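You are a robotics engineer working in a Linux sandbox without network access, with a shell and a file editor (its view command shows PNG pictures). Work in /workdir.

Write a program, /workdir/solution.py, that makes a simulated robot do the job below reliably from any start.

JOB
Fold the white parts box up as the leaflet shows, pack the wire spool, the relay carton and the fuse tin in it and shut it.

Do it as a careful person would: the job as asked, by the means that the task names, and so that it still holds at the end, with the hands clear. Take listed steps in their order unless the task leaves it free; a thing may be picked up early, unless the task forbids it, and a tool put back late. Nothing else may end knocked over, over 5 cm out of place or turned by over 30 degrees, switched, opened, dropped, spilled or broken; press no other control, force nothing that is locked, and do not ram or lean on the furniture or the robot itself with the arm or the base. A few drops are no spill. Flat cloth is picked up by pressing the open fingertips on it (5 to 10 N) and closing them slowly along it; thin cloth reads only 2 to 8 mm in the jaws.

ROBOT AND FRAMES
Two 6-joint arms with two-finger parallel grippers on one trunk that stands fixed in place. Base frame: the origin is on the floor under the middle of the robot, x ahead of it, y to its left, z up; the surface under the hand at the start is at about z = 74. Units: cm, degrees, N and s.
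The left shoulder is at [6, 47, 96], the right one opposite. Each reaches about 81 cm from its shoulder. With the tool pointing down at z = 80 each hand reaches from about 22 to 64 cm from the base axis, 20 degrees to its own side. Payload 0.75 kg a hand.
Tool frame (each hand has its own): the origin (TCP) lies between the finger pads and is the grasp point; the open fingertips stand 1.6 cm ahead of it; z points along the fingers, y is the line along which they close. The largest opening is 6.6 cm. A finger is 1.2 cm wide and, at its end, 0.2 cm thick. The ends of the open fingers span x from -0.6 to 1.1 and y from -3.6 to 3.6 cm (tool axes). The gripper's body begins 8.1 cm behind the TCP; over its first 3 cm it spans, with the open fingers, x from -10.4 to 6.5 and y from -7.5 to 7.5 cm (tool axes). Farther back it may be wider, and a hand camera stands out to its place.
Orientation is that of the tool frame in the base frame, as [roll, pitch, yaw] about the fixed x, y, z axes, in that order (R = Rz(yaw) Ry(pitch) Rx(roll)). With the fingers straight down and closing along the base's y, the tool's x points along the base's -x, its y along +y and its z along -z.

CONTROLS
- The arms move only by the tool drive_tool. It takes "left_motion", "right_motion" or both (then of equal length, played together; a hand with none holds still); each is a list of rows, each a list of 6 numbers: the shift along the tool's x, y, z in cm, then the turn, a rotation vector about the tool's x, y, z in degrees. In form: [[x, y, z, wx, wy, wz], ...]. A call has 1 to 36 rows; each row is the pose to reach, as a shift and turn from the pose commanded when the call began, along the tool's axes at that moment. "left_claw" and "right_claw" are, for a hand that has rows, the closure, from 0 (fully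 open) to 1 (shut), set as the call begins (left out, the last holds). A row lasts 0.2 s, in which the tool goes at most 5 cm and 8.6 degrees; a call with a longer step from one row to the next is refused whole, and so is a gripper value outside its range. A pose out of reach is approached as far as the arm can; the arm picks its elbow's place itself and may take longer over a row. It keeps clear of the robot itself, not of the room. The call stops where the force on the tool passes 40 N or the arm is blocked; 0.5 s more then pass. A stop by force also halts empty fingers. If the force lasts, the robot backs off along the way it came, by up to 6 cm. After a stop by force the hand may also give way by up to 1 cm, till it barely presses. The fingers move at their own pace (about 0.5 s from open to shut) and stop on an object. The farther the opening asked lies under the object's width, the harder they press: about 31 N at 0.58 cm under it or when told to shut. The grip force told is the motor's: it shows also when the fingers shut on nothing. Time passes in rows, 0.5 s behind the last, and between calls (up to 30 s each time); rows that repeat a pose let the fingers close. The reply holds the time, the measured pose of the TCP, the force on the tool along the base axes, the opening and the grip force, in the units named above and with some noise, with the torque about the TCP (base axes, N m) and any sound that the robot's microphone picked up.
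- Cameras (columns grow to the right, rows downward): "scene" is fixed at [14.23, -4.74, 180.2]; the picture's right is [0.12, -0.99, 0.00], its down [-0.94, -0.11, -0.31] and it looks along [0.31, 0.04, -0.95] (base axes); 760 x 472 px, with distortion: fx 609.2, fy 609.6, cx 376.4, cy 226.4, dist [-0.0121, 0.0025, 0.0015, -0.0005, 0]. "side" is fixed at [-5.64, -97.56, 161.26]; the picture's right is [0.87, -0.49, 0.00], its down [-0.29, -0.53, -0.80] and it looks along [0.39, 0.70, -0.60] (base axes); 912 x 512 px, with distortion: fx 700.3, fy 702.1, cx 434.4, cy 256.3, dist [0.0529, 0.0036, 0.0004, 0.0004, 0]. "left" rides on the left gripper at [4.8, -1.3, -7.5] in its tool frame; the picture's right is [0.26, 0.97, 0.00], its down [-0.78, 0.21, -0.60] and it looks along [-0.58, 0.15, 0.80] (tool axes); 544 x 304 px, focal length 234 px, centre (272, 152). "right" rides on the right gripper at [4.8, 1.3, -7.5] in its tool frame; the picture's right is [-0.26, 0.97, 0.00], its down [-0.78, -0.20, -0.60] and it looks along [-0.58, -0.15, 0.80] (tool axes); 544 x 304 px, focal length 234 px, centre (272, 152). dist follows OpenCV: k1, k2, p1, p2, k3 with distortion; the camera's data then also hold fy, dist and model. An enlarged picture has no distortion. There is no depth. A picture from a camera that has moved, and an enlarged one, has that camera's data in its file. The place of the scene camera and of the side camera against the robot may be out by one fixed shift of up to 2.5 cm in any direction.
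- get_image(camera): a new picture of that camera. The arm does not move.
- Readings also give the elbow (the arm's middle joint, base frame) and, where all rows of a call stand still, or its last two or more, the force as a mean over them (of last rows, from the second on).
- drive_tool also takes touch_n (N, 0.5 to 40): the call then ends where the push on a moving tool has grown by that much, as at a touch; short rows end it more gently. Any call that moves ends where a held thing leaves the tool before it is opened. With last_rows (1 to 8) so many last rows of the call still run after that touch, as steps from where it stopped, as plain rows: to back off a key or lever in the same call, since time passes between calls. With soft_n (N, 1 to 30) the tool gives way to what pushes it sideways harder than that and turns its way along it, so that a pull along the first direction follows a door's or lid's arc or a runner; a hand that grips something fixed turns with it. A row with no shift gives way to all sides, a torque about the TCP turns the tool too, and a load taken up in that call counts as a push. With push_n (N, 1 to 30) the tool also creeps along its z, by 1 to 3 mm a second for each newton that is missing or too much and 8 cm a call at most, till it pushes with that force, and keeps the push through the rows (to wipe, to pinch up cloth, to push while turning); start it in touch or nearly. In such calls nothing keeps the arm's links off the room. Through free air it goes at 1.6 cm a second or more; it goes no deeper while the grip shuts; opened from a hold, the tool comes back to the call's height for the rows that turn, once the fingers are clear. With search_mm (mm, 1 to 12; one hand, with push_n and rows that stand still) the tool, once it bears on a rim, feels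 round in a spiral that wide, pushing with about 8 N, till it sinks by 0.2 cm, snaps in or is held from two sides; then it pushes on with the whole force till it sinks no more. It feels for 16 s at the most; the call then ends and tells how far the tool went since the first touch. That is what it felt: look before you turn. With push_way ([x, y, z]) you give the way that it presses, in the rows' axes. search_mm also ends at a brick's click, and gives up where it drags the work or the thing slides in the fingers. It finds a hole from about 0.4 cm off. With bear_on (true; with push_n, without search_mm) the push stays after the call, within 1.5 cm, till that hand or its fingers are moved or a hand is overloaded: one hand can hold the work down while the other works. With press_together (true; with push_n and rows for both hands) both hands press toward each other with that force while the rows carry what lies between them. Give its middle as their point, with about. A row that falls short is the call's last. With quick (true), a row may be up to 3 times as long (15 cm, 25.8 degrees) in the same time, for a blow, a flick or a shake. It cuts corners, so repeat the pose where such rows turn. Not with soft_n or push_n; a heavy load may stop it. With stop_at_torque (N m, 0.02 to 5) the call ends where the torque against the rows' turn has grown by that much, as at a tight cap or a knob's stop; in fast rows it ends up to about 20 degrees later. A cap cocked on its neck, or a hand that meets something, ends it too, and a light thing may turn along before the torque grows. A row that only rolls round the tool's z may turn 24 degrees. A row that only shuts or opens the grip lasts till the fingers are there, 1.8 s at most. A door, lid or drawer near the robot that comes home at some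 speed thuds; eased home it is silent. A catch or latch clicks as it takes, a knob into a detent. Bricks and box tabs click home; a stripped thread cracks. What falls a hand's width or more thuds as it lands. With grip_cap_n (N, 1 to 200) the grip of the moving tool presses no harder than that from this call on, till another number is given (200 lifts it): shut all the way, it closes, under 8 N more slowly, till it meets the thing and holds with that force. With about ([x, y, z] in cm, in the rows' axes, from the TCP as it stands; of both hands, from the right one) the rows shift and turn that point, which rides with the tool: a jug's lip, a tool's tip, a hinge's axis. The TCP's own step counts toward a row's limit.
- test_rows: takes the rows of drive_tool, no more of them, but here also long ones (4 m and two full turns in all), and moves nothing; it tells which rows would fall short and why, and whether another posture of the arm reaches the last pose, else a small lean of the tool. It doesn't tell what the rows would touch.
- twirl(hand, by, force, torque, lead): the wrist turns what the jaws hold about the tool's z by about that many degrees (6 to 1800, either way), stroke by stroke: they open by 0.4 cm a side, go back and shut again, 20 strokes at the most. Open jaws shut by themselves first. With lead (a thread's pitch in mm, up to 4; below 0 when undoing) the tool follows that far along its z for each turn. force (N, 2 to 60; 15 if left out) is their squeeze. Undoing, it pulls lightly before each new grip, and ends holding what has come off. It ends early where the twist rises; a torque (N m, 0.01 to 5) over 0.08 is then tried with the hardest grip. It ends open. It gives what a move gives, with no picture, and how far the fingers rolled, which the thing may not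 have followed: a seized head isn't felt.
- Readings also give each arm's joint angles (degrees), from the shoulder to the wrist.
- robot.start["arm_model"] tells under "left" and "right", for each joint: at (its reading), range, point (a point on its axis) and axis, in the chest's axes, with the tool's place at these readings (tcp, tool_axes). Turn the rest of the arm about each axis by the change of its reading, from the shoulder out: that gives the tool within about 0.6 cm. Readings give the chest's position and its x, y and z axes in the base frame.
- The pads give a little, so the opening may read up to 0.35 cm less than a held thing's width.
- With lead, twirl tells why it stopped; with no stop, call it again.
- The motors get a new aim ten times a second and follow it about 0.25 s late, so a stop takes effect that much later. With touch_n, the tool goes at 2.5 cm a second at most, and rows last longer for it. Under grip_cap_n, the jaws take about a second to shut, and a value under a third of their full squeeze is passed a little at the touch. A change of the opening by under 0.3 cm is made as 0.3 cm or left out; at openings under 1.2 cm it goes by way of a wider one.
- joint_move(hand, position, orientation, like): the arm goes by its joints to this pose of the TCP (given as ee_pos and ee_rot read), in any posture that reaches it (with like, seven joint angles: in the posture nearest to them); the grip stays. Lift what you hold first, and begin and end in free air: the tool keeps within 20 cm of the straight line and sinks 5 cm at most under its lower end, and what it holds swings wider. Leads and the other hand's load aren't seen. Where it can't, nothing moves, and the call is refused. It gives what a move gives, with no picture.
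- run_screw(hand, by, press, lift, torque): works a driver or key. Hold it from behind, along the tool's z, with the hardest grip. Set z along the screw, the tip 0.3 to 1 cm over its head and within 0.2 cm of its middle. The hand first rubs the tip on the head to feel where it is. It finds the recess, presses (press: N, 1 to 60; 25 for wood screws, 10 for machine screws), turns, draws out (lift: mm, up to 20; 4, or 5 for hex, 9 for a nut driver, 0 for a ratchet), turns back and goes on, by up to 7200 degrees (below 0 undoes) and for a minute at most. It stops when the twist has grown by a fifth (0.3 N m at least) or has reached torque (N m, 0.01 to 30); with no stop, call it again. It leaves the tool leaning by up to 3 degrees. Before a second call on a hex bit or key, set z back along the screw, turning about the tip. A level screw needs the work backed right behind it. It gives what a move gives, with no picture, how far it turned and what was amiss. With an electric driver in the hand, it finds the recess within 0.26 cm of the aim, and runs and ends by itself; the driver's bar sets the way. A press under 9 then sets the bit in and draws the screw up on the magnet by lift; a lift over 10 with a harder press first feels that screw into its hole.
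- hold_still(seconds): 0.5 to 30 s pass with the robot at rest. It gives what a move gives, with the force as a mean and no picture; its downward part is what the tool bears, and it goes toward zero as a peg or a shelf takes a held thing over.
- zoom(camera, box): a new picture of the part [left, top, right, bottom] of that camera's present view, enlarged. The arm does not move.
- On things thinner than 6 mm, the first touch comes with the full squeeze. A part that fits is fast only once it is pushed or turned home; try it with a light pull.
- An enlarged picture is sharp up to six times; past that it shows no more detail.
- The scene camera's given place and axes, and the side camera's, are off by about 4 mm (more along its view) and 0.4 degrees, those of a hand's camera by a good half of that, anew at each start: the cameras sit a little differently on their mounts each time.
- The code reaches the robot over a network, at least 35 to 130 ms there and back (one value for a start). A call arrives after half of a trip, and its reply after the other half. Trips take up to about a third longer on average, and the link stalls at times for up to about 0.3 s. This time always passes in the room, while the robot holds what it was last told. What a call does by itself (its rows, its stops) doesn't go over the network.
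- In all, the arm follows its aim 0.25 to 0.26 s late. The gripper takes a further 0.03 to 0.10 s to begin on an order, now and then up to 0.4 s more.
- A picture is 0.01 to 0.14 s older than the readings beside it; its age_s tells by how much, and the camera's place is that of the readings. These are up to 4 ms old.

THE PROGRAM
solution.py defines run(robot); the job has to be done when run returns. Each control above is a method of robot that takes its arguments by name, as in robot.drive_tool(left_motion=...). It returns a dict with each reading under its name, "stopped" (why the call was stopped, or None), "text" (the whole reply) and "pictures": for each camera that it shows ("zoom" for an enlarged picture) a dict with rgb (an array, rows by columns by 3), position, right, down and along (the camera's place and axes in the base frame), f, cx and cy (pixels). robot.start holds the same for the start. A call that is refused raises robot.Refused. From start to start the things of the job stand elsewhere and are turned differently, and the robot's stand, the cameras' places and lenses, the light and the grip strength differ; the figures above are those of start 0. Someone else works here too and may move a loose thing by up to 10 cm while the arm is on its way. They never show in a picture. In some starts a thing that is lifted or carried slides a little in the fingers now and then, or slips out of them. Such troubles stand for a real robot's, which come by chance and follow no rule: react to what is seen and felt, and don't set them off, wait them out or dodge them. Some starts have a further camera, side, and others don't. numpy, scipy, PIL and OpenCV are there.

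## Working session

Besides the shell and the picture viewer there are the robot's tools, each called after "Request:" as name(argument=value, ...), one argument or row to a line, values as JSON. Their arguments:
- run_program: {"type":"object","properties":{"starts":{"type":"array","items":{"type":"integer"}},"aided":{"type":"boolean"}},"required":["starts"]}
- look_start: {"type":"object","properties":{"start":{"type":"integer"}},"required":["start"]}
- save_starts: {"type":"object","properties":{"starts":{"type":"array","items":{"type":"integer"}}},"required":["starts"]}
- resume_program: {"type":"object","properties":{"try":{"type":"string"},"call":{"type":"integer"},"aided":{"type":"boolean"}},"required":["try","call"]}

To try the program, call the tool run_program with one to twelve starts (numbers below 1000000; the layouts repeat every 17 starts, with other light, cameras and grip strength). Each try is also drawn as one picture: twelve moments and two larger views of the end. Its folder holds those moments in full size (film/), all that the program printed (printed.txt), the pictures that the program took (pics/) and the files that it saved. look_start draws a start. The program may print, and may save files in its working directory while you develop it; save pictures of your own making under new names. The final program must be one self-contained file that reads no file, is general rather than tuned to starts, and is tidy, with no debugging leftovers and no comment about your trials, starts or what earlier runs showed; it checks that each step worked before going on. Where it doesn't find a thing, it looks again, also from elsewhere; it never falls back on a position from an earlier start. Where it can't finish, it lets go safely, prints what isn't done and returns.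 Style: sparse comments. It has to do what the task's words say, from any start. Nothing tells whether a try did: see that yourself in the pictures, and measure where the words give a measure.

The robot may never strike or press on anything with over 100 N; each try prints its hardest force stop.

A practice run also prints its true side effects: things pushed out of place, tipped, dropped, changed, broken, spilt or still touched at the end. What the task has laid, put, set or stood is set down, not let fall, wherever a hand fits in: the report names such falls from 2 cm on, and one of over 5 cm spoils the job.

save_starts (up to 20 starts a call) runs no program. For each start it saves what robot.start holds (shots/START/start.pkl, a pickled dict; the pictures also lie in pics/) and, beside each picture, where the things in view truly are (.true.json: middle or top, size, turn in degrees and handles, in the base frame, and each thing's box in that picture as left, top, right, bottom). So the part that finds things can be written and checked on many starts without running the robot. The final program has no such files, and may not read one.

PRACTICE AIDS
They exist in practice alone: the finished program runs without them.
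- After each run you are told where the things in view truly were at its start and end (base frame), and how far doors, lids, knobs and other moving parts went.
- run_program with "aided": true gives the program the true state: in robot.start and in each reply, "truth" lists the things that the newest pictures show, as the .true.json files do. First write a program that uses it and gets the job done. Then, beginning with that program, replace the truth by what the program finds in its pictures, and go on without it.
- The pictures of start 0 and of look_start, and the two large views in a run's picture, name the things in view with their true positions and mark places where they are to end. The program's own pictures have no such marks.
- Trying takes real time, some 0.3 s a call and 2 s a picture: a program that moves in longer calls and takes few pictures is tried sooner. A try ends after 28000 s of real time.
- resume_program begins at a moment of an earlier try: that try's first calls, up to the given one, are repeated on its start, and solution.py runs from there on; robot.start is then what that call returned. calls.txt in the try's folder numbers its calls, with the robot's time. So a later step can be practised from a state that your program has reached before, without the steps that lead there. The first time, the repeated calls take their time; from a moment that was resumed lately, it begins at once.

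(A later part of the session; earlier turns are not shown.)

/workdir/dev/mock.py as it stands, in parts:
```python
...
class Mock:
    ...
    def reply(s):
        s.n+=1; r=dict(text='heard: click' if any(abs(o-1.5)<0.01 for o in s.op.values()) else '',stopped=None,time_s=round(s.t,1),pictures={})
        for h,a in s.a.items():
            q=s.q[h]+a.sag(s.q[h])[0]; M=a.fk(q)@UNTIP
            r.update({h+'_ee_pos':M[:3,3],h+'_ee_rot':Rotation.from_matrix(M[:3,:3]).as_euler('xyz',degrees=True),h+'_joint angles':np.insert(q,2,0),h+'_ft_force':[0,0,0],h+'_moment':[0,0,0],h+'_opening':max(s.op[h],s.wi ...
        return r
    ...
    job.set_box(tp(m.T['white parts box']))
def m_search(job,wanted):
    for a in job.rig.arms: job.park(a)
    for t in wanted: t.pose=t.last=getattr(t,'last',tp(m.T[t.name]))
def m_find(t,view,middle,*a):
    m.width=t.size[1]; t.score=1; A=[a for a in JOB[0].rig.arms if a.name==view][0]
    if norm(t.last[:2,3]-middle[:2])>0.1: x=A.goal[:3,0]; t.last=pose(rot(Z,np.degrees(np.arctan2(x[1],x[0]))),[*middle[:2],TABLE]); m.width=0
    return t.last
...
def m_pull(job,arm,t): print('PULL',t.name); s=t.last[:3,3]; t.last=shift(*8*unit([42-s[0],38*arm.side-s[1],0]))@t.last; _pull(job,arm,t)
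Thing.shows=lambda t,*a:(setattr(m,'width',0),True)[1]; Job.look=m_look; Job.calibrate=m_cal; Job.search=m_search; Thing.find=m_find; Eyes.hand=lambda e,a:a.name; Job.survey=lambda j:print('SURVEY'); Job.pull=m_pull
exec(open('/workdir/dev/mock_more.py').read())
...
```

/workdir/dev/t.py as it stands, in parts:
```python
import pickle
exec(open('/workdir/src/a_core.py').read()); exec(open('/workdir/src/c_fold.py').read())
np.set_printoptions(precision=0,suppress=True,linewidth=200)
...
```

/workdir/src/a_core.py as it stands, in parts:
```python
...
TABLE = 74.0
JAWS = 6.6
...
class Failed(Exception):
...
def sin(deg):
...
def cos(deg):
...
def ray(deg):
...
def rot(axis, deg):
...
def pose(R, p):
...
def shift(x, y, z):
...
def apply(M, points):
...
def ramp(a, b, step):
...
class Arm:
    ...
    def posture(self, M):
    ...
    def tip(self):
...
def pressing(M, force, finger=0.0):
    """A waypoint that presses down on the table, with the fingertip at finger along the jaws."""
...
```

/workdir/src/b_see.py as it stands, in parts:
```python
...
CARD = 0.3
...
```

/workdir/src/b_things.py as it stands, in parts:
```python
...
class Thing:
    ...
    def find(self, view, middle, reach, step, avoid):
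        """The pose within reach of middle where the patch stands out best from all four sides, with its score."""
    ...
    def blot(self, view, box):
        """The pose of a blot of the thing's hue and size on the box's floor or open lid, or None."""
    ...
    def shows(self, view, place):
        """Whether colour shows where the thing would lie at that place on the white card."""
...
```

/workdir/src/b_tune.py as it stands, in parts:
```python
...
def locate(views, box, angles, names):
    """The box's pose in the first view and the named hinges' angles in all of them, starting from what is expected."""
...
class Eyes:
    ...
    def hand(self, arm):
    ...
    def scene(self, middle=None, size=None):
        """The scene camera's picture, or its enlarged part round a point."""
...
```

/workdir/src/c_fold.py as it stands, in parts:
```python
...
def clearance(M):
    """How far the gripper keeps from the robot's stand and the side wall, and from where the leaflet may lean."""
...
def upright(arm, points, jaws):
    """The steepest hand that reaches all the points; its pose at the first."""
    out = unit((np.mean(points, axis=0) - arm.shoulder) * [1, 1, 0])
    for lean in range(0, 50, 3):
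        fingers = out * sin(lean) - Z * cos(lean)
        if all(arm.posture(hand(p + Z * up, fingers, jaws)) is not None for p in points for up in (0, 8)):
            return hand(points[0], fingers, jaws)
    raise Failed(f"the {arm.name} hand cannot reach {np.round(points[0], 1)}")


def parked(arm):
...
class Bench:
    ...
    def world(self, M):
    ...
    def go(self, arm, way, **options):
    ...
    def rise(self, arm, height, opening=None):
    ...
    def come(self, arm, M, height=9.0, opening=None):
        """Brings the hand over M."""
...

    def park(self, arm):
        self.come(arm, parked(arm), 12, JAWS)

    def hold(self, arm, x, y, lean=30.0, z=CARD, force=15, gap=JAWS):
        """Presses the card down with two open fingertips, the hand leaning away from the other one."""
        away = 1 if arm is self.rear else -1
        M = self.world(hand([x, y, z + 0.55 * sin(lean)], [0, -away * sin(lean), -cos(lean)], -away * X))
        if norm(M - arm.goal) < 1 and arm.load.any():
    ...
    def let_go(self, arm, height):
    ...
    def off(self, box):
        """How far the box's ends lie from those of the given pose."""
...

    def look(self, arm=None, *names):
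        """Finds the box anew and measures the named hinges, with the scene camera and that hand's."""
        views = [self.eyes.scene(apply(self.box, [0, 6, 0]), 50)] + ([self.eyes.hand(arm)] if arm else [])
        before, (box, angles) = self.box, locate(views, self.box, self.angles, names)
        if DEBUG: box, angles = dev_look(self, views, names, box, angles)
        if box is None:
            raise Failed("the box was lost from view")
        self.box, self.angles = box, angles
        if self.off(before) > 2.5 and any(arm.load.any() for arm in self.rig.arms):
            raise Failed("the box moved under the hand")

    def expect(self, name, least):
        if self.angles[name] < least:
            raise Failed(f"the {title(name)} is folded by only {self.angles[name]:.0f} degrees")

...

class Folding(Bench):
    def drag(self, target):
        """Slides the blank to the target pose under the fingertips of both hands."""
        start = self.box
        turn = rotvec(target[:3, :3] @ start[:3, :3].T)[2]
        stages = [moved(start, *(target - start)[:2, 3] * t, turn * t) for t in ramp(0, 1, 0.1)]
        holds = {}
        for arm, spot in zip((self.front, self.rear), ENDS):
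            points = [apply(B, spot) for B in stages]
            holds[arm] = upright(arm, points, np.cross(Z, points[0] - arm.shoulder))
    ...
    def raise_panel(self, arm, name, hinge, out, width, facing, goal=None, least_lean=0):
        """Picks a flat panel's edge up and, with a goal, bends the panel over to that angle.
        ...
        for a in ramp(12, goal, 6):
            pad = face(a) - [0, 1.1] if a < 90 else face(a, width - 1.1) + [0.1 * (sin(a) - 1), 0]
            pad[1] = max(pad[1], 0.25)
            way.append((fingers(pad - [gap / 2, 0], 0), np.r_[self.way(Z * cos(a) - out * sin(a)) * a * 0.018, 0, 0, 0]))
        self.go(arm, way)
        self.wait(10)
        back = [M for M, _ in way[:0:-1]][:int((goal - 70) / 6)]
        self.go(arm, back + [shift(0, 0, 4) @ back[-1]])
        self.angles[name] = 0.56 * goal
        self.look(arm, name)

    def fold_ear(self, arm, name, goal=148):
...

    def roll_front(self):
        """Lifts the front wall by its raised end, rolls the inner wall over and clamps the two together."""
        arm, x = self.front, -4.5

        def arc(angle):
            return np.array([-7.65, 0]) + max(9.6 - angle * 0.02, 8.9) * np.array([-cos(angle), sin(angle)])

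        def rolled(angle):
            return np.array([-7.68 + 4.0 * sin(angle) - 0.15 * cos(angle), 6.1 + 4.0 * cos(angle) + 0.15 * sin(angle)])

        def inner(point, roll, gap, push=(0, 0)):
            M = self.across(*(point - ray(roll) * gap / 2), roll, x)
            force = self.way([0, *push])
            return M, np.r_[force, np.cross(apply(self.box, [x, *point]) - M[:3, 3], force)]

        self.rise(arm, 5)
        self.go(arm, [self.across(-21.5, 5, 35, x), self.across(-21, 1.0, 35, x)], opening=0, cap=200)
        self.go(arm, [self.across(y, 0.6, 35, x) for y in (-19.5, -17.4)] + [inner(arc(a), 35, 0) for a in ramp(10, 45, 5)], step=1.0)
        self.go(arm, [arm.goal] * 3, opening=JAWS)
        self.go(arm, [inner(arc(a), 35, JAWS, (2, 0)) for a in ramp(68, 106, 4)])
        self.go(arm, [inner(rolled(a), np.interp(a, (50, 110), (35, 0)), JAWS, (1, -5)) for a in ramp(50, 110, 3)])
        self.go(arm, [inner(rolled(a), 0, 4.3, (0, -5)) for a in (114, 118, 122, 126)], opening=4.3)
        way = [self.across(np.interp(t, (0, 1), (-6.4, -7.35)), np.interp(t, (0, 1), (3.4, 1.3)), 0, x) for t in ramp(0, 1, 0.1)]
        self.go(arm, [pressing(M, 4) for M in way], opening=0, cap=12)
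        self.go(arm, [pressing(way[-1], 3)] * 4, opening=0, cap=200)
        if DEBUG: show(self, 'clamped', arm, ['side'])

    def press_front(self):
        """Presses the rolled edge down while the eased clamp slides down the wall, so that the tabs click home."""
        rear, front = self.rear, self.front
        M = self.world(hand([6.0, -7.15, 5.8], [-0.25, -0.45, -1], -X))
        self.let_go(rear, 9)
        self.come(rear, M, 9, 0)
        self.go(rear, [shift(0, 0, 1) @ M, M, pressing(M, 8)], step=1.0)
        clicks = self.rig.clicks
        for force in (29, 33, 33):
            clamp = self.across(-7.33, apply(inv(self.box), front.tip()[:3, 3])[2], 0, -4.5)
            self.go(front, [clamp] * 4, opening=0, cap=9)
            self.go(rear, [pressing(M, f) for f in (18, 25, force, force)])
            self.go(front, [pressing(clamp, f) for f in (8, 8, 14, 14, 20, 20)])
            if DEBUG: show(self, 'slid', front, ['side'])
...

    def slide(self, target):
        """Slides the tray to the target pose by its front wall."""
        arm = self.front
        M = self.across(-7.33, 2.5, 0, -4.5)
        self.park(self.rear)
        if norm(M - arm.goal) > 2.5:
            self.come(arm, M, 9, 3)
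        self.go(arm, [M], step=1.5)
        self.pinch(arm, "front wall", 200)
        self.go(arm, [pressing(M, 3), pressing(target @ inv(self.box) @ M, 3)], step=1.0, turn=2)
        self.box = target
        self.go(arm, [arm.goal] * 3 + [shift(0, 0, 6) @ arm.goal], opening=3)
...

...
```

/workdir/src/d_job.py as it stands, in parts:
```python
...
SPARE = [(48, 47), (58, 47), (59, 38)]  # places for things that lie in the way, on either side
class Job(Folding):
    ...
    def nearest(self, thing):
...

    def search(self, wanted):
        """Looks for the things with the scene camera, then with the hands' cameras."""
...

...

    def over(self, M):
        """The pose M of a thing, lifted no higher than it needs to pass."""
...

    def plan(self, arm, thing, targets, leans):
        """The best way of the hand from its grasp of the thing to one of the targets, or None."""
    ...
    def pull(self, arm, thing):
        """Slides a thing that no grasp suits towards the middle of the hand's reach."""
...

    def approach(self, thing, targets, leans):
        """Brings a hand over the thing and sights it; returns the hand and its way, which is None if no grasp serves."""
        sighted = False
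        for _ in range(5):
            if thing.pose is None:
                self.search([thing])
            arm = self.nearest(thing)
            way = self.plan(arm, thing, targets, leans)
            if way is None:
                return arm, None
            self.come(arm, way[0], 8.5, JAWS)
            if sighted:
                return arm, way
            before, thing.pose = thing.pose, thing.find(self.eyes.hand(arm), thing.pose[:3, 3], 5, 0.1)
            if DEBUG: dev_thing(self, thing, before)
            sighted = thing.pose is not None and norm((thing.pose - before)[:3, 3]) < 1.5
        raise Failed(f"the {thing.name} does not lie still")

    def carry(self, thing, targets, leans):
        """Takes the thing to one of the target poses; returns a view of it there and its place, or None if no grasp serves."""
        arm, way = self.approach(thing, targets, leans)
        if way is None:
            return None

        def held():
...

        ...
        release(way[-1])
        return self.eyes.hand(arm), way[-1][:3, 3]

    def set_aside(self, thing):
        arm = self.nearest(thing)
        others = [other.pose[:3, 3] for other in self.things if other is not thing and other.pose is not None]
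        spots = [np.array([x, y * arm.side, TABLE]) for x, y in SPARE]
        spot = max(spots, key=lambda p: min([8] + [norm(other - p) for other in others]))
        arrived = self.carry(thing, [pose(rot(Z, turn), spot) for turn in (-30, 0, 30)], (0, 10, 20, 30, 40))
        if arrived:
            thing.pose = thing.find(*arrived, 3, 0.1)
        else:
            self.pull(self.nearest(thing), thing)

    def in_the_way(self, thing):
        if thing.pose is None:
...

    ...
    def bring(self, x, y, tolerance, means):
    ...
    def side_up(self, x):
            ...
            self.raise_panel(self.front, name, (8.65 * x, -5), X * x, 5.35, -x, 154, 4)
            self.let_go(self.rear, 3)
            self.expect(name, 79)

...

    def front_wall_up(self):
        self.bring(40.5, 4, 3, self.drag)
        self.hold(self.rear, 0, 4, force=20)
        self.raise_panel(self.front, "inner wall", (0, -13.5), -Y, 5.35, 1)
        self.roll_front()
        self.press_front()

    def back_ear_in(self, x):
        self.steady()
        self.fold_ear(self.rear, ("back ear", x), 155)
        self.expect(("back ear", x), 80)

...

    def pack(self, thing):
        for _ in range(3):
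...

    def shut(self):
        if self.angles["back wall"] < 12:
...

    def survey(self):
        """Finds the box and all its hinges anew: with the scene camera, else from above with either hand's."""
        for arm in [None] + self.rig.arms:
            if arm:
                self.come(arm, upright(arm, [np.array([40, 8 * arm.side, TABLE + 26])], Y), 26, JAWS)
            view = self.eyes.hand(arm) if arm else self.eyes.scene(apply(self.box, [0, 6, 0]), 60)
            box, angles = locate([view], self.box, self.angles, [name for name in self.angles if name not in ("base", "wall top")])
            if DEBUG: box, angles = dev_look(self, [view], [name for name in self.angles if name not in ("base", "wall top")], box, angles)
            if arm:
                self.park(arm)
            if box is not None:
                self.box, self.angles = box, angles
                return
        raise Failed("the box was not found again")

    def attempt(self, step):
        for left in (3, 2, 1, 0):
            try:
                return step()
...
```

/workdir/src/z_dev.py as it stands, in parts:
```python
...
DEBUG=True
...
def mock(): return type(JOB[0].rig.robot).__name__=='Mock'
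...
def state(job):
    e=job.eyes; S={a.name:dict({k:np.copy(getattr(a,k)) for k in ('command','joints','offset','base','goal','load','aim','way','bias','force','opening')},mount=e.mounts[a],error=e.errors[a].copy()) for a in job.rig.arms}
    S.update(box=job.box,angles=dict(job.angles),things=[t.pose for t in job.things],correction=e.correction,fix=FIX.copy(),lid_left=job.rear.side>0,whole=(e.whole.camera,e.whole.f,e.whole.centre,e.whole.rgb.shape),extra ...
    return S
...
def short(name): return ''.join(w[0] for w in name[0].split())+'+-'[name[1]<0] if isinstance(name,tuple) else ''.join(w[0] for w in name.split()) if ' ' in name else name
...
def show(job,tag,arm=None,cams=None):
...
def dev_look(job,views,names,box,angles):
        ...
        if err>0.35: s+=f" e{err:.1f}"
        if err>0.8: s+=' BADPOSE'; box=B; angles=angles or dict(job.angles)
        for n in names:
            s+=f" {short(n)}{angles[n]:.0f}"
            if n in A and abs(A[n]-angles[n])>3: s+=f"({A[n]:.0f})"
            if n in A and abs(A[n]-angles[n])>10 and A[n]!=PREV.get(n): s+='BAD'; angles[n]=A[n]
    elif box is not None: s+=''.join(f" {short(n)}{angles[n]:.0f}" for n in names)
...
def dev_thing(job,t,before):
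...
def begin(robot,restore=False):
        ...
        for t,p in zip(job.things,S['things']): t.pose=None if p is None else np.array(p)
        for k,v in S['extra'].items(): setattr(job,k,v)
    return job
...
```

```bash
cd /workdir; python3 - <<'EOF'
def sub(f,a,b,n=1):
    s=open(f).read(); assert s.count(a)>=1,(f,a); s=s.replace(a,b) if n==0 else s.replace(a,b,n); open(f,'w').write(s)
def block(f,a,b,new):
    s=open(f).read(); i=s.index(a); j=s.index(b,i); open(f,'w').write(s[:i]+new+s[j:])
f='src/c_fold.py'
sub(f,'''        if all(arm.posture(hand(p + Z * up, fingers, jaws)) is not None for p in points for up in (0, 8)):
            return hand(points[0], fingers, jaws)''','''        poses = [hand(p + Z * up, fingers, jaws) for p in points for up in (0, 8)]
        if all(arm.posture(M) is not None and clearance(M)[0] > 0 for M in poses):
            return poses[0]''')
sub(f,'''        self.angles[name] = 0.56 * goal
        self.look(arm, name)
''','''        self.angles[name] = 0.56 * goal
''')
block(f,'    def roll_front(self):','    def slide(self, target):','''    def roll_front(self):
        """Brings the front wall upright, rolls the inner wall over and clamps the two together."""
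        arm, x = self.front, -4.5

        def arc(angle):
            return np.array([-7.65, 0]) + max(9.6 - angle * 0.02, 8.9) * np.array([-cos(angle), sin(angle)])

        def rolled(angle):
            return np.array([-7.68 + 4.0 * sin(angle) - 0.15 * cos(angle), 6.1 + 4.0 * cos(angle) + 0.15 * sin(angle)])

        def inner(point, roll, gap, push=(0, 0)):
            M = self.across(*(point - ray(roll) * gap / 2), roll, x)
            force = self.way([0, *push])
            return M, np.r_[force, np.cross(apply(self.box, [x, *point]) - M[:3, 3], force)]

        def outer(point, roll, gap):
            return self.across(*(point + ray(roll) * gap / 2), roll, x)

        if self.angles["front wall"] < 25:
            self.rise(arm, 5)
            self.go(arm, [self.across(-21.5, 5, 35, x), self.across(-21, 1.0, 35, x)], opening=0, cap=200)
            self.go(arm, [self.across(y, 0.6, 35, x) for y in (-19.5, -17.4)] + [inner(arc(a), 35, 0) for a in ramp(10, 45, 5)], step=1.0)
            self.go(arm, [arm.goal] * 3, opening=JAWS)
            self.go(arm, [inner(arc(a), 35, JAWS, (2, 0)) for a in ramp(68, 106, 4)])
            self.go(arm, [inner(rolled(a), np.interp(a, (50, 110), (35, 0)), JAWS, (1, -5)) for a in ramp(50, 110, 3)])
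        else:
            self.come(arm, outer((-15, 3.2), 48, JAWS), 12, JAWS)
            self.go(arm, [outer((y, 3.2), 48, JAWS) for y in (-15, -8)], step=1.0)
            for roll, gap, z in ((38, 5.6, 3.5), (26, 4.9, 3.9), (13, 4.5, 4.3)):
                self.go(arm, [outer((-8.1, z), roll, gap)], opening=gap, turn=4)
        self.angles.update(SPRUNG)
        self.go(arm, [inner(rolled(a), 0, 4.3, (0, -5)) for a in (114, 118, 122, 126)], opening=4.3)
        way = [self.across(np.interp(t, (0, 1), (-6.4, -7.35)), np.interp(t, (0, 1), (3.4, 1.3)), 0, x) for t in ramp(0, 1, 0.1)]
        self.go(arm, [pressing(M, 4) for M in way], opening=0, cap=12)
        self.go(arm, [pressing(way[-1], 3)] * 4, opening=0, cap=200)
        if DEBUG: show(self, 'clamped', arm, ['side'])
        if arm.opening < 0.55:
            raise Failed("the inner wall was not rolled over")

    def press_front(self, clicks):
        """Presses the rolled edge down while the eased clamp slides down the wall, so that the tabs click home."""
        rear, front = self.rear, self.front
        grip = self.across(-7.33, 0, 0, -4.5)
        for force, y in ((29, -6.8), (33, -6.6), (33, -7.0), (33, -6.8)):
            clamp = shift(0, 0, front.tip()[2, 3] - TABLE) @ grip
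            self.go(front, [clamp])
            self.let_go(rear, 9 if rear.goal[2, 3] < TABLE + 3 else 4)
            self.look(angles={**self.angles, **LOCKED})
            M = self.world(hand([6.0, y, 5.65], [-0.25, -0.45, -1], -X))
            self.come(rear, M, 9, 0)
            self.go(rear, [shift(0, 0, 1) @ M, M, pressing(M, 8)], step=1.0)
            self.go(front, [clamp] * 4, opening=0, cap=9)
            self.go(rear, [pressing(M, f) for f in (18, 25, force, force)])
            self.go(front, [pressing(clamp, f) for f in (8, 8, 14, 14, 20, 20)])
            if DEBUG: show(self, 'slid', front, ['side'])
            self.go(front, [front.tip()] * 4, opening=1.5)
            if self.rig.clicks > clicks:
                self.angles.update(LOCKED)
                return self.let_go(rear, 4)
            self.go(front, [shift(0, 0, 2.2) @ grip] * 2)
            self.go(front, [front.goal] * 4, opening=0, cap=200)
        raise Failed("the tabs did not click")

''')
sub(f,'''class Folding(Bench):
''','''LOCKED = {"front wall": 90, "wall top": 87, "inner wall": 93, ("side", 1): 89, ("side", -1): 89,
          ("front ear", 1): 90, ("front ear", -1): 90}
SPRUNG = {"front wall": 51, "wall top": 34, "inner wall": 71}  # rolled over and let go before the tabs hold


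class Folding(Bench):
''')
block(f,'    def look(self, arm=None, *names):','    def expect(','''    def look(self, arm=None, *names, angles=None):
        """Finds the box anew and measures the named hinges, with the scene camera and that hand's."""
        views = [self.eyes.scene(apply(self.box, [0, 6, 0]), 50)] + ([self.eyes.hand(arm)] if arm else [])
        before, (box, angles) = self.box, locate(views, self.box, angles or self.angles, names)
        if DEBUG: box, angles = dev_look(self, views, names, box, angles)
        if box is None:
            raise Failed("the box was lost from view")
        self.box = box
        self.angles.update({name: angles[name] for name in names})
        if self.off(before) > 2.5 and any(arm.load.any() for arm in self.rig.arms):
            raise Failed("the box moved under the hand")

''')
f='src/d_job.py'
block(f,'    def search(self, wanted):','    def over(self, M):','''    def others(self, thing):
        return [other.pose[:3, 3] for other in self.things if other is not thing and other.pose is not None]

    def sight(self, thing, views, step=0.1, avoid=()):
        """The thing's pose on the table or on the box, or None; each view comes with a middle and a reach."""
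        avoid = self.others(thing) + list(avoid)
        score, found = max((thing.find(*view, step, avoid) for view in views), key=lambda find: find[0])
        if DEBUG: thing.score = score
        if score > 0.35:
            return found
        return next((M for view in views if (M := thing.blot(view[0], self.box)) is not None), None)

    def search(self, wanted, avoid=()):
        """Looks for the things with the scene camera, then with the hands' cameras."""
        def rounds():
            for arm in self.rig.arms:
                self.park(arm)
            yield [(self.eyes.scene(middle, 60), middle, 34) for middle in np.array([(45, 30, TABLE), (45, -30, TABLE)])]
            for arm in self.rig.arms[::-1]:
                for x, y in ((32, 42), (46, 42), (46, 24), (32, 24), (38, 6)):
                    spot = np.array([x, y * arm.side, TABLE])
                    self.come(arm, upright(arm, [spot + 22 * Z], Y), 22, JAWS)
                    yield [(self.eyes.hand(arm), spot + 6 * X, 20)]
                self.park(arm)

        for thing in wanted:
            thing.pose = None
        for views in rounds():
            for thing in wanted[::-1]:
                if thing.pose is None:
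                    thing.pose = self.sight(thing, views, 0.2, avoid)
            if all(thing.pose is not None for thing in wanted):
                return
        raise Failed("not found: " + ", ".join(thing.name for thing in wanted if thing.pose is None))

''')
block(f,'    def approach(self','    def carry(self','''    def approach(self, thing, targets, leans):
        """Brings a hand over the thing and sights it; returns the hand and its way, which is None if no grasp serves."""
        sighted, empty = False, []
        for _ in range(6):
            if thing.pose is None:
                self.search([thing], empty)
            arm, place = self.nearest(thing), thing.pose[:3, 3]
            self.park(self.other(arm))
            way = self.plan(arm, thing, targets, leans)
            self.come(arm, way[0] if way else upright(arm, [place + 12 * Z], np.cross(Z, place - arm.shoulder)), 8.5, JAWS)
            if sighted:
                return arm, way
            if DEBUG: before = thing.pose
            thing.pose = self.sight(thing, [(self.eyes.hand(arm), place, 5)])
            if thing.pose is None:
                self.come(arm, upright(arm, [place + [-7, 0, 18]], Y), 18)
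                thing.pose = self.sight(thing, [(self.eyes.hand(arm), place, 12)])
            if DEBUG: dev_thing(self, thing, before)
            if thing.pose is None:
                empty.append(place)
            sighted = thing.pose is not None and norm(thing.pose[:3, 3] - place) < 1.5
        raise Failed(f"the {thing.name} does not lie still")

''')
block(f,'    def set_aside(self','    def in_the_way(self','''    def set_aside(self, thing):
        arm = self.nearest(thing)
        spots = [np.array([x, y * arm.side, TABLE]) for x, y in SPARE]
        spot = max(spots, key=lambda p: min([9] + [norm(other - p) for other in self.others(thing)]))
        view = self.carry(thing, [pose(rot(Z, turn), spot) for turn in (-30, 0, 30)], (0, 10, 20, 30, 40))
        if view:
            thing.pose = self.sight(thing, [(view, spot, 3)])
        else:
            self.pull(self.nearest(thing), thing)

''')
sub(f,'returns a view of it there and its place, or None','returns a view of it there, or None')
sub(f,'return self.eyes.hand(arm), way[-1][:3, 3]','return self.eyes.hand(arm)')
sub(f,'''            self.let_go(self.rear, 3)
            self.expect(name, 79)''','''            ears = [("front ear", x), ("back ear", x)]
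            self.angles.update(dict.fromkeys(ears, -10))
            self.look(self.front, *ears, name)
            self.let_go(self.rear, 3)
            self.expect(name, 79)''')
block(f,'    def front_wall_up(self):','    def back_ear_in(','''    def front_wall_up(self):
        clicks, flat = self.rig.clicks, self.angles["front wall"] < 25
        if flat:
            self.bring(40.5, 4, 3, self.drag)
        self.hold(self.rear, 0, 4, force=20)
        if flat:
            self.raise_panel(self.front, "inner wall", (0, -13.5), -Y, 5.35, 1)
        self.roll_front()
        self.press_front(clicks)

''')
block(f,'    def pack(self, thing):','    def shut(self):','''    def berth(self, thing, arm):
        """The thing's place in the box, unless another one has come to lie there."""
        along = self.way(Y) * self.rear.side
        across = np.cross(along, Z)
        places = [thing.berth] + [(x, y) for x in (-3.3, 3.3) for y in (-3, 3)]
        spots = [apply(self.box, [0, 0.3, CARD]) + x * across + y * along for x, y in places]
        room = [min([6] + [norm(other - spot) for other in self.others(thing)]) for spot in spots]
        return pose(np.column_stack([-arm.side * along, arm.side * across, Z]), spots[np.argmax(room)] + 2 * Z * (max(room) < 5))

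    def pack(self, thing):
        for _ in range(5):
            if thing.pose is None:
                self.search([thing])
            if (np.abs(apply(inv(self.box), thing.pose[:3, 3])[:2]) < [8, 7]).all():
                return
            arm = self.nearest(thing)
            self.park(self.other(arm))
            self.look()
            target = self.berth(thing, arm)
            view = self.carry(thing, [target], (20,))
            if not view:
                self.set_aside(thing)
            elif thing.shows(view, target):
                thing.pose = target
        raise Failed(f"the {thing.name} is not in the box")

''')
block(f,'    def survey(self):','    def attempt(self','''    def survey(self):
        """Finds the box and its loose hinges anew: with the scene camera, else from above with either hand's."""
        loose = [name for name, angle in self.angles.items()
                 if name in ("back wall", "lid") or angle < 75 and name not in ("base", "wall top")]
        for arm in [None] + self.rig.arms:
            if arm:
                self.come(arm, upright(arm, [np.array([40, 8 * arm.side, TABLE + 26])], Y), 26, JAWS)
            view = self.eyes.hand(arm) if arm else self.eyes.scene(apply(self.box, [0, 6, 0]), 60)
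            box, angles = locate([view], self.box, self.angles, loose)
            if DEBUG: box, angles = dev_look(self, [view], loose, box, angles)
            if arm:
                self.park(arm)
            if box is not None:
                self.box, self.angles = box, angles
                return
        raise Failed("the box was not found again")

''')
f='src/c_fold.py'
sub(f,'''    def park(self, arm):
        self.come(arm, parked(arm), 12, JAWS)
''','''    def park(self, arm):
        if norm(arm.goal - parked(arm)) > 0.01:
            self.come(arm, parked(arm), 12, JAWS)

    def other(self, arm):
        return self.front if arm is self.rear else self.rear
''')
f='src/z_dev.py'
sub(f,"extra={k:getattr(job,k) for k in ('clicks',) if hasattr(job,k)})","extra={'whites':dict(e.whites)})")
sub(f,"for k,v in S['extra'].items(): setattr(job,k,v)","e.whites={c:np.array(S['extra'].get('whites',{}).get(c,[235,230,218])) for c in ('left','right','scene')}")
f='dev/mock.py'
sub(f,"def m_search(job,wanted):","def m_search(job,wanted,avoid=()):")
sub(f,"def m_find(t,view,middle,*a):","def m_find(job,t,views,*a):\n    view,middle,_=views[0]")
sub(f,"Thing.find=m_find","Job.sight=m_find")
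EOF
grep -n "python" <<< "$(python3 --version)"; python3 --version; echo 'STATE=[]' > src/y_state.py; dev/mk; (python3 dev/mock.py 0 1 2 3 4 5 6 7 8 > /tmp/a.txt 2>&1 &  python3 dev/mock.py 9 10 11 12 13 14 15 16 > /tmp/b.txt 2>&1; wait); cat /tmp/a.txt /tmp/b.txt | cut -c1-330
```

```text
Python 3.13.15
Trying again: the inner wall was not rolled over.
SURVEY
Trying again: the inner wall was not rolled over.
SURVEY
Trying again: the inner wall was not rolled over.
SURVEY
the inner wall was not rolled over
0 calls 207 time 558 {}
Trying again: the inner wall was not rolled over.
SURVEY
Trying again: the inner wall was not rolled over.
SURVEY
Trying again: the inner wall was not rolled over.
SURVEY
the inner wall was not rolled over
1 calls 217 time 584 {}
Trying again: the inner wall was not rolled over.
SURVEY
Trying again: the inner wall was not rolled over.
SURVEY
Trying again: the inner wall was not rolled over.
SURVEY
the inner wall was not rolled over
2 calls 207 time 553 {}
Trying again: the inner wall was not rolled over.
SURVEY
Trying again: the inner wall was not rolled over.
SURVEY
Trying again: the inner wall was not rolled over.
SURVEY
the inner wall was not rolled over
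3 calls 227 time 608 {}
Trying again: the inner wall was not rolled over.
SURVEY
Trying again: the inner wall was not rolled over.
SURVEY
Trying again: the inner wall was not rolled over.
SURVEY
the inner wall was not rolled over
4 calls 227 time 603 {}
Trying again: the inner wall was not rolled over.
SURVEY
Trying again: the inner wall was not rolled over.
SURVEY
Trying again: the inner wall was not rolled over.
SURVEY
the inner wall was not rolled over
5 calls 207 time 563 {}
Trying again: the inner wall was not rolled over.
SURVEY
Trying again: the inner wall was not rolled over.
SURVEY
Trying again: the inner wall was not rolled over.
SURVEY
the inner wall was not rolled over
6 calls 227 time 616 {}
Trying again: the inner wall was not rolled over.
SURVEY
Trying again: the inner wall was not rolled over.
SURVEY
Trying again: the inner wall was not rolled over.
SURVEY
the inner wall was not rolled over
7 calls 198 time 535 {}
Trying again: the inner wall was not rolled over.
SURVEY
Trying again: the inner wall was not rolled over.
SURVEY
Trying again: the inner wall was not rolled over.
SURVEY
the inner wall was not rolled over
8 calls 216 time 576 {}
Trying again: the inner wall was not rolled over.
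SURVEY
Trying again: the inner wall was not rolled over.
SURVEY
Trying again: the inner wall was not rolled over.
SURVEY
the inner wall was not rolled over
9 calls 217 time 589 {}
Trying again: the inner wall was not rolled over.
SURVEY
Trying again: the inner wall was not rolled over.
SURVEY
Trying again: the inner wall was not rolled over.
SURVEY
the inner wall was not rolled over
10 calls 217 time 586 {}
Trying again: the inner wall was not rolled over.
SURVEY
Trying again: the inner wall was not rolled over.
SURVEY
Trying again: the inner wall was not rolled over.
SURVEY
the inner wall was not rolled over
11 calls 207 time 559 {}
Trying again: the inner wall was not rolled over.
SURVEY
Trying again: the inner wall was not rolled over.
SURVEY
Trying again: the inner wall was not rolled over.
SURVEY
the inner wall was not rolled over
12 calls 227 time 602 {}
Trying again: the inner wall was not rolled over.
SURVEY
Trying again: the inner wall was not rolled over.
SURVEY
Trying again: the inner wall was not rolled over.
SURVEY
the inner wall was not rolled over
13 calls 228 time 616 {}
Trying again: the inner wall was not rolled over.
SURVEY
Trying again: the inner wall was not rolled over.
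SURVEY
Trying again: the inner wall was not rolled over.
SURVEY
the inner wall was not rolled over
14 calls 216 time 575 {}
Trying again: the inner wall was not rolled over.
SURVEY
Trying again: the inner wall was not rolled over.
SURVEY
Trying again: the inner wall was not rolled over.
SURVEY
the inner wall was not rolled over
15 calls 216 time 573 {}
Trying again: the inner wall was not rolled over.
SURVEY
Trying again: the inner wall was not rolled over.
SURVEY
Trying again: the inner wall was not rolled over.
SURVEY
the inner wall was not rolled over
16 calls 217 time 587 {}
```

```bash
cd /workdir; sed -i "s/max(s.op\[h\],s.width,0.2)/max(s.op[h],s.width,0.86)/" dev/mock.py; cat > dev/mockall <<'EOF'
#!/bin/bash
cd /workdir; python3 dev/mock.py 0 1 2 3 4 5 6 7 8 > /tmp/a.txt 2>&1 &  python3 dev/mock.py 9 10 11 12 13 14 15 16 > /tmp/b.txt 2>&1; wait; cat /tmp/a.txt /tmp/b.txt | cut -c1-260 | uniq | head -40
EOF
chmod +x dev/mockall; dev/mockall
```

```text
0 calls 283 time 894 {}
1 calls 294 time 927 {'table:back_wall_up/raise_back': 0}
2 calls 292 time 909 {'leaflet:pack/carry/approach/come': -0.6, 'leaflet:pack/set_aside/carry/approach/come': -1.1, 'leaflet:pack/set_aside/carry': -3.4}
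3 calls 304 time 952 {}
4 calls 303 time 945 {'table:back_wall_up/raise_back': 0}
5 calls 293 time 926 {'leaflet:pack/carry/approach/come': -2.3, 'leaflet:pack/set_aside/carry/approach/come': -4.0, 'leaflet:pack/set_aside/carry': -6.3}
6 calls 304 time 960 {'table:back_wall_up/raise_back': 0}
7 calls 284 time 897 {'table:back_wall_up/raise_back': 0, 'leaflet:pack/carry/approach/come': -1.7, 'leaflet:pack/set_aside/carry/approach/come': -2.4, 'leaflet:pack/set_aside/carry': -4.0}
8 calls 292 time 911 {'table:back_wall_up/raise_back': 0}
9 calls 292 time 915 {}
10 calls 292 time 911 {}
11 calls 282 time 886 {}
12 calls 303 time 944 {'table:back_wall_up/raise_back': 0}
13 calls 305 time 963 {'table:back_wall_up/raise_back': 0}
14 calls 293 time 915 {}
15 calls 293 time 912 {}
16 calls 291 time 918 {'table:back_wall_up/raise_back': 0}
```

```bash
cd /workdir; python3 - <<'EOF'
def sub(f,a,b,n=1):
    s=open(f).read(); assert s.count(a)>=1,(f,a); s=s.replace(a,b) if n==0 else s.replace(a,b,n); open(f,'w').write(s)
f='src/z_dev.py'
sub(f,"if err>0.8: s+=' BADPOSE'; box=B; angles=angles or dict(job.angles)","if err>0.8: s+=' BADPOSE'")
sub(f,"        for n in names:\n            s+=f\" {short(n)}{angles[n]:.0f}\"","        for n in names if angles else ():\n            s+=f\" {short(n)}{angles[n]:.0f}\"")
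sub(f,"s+='BAD'; angles[n]=A[n]","s+='BAD'")
EOF
dev/mk
```

```text
(no output)
```

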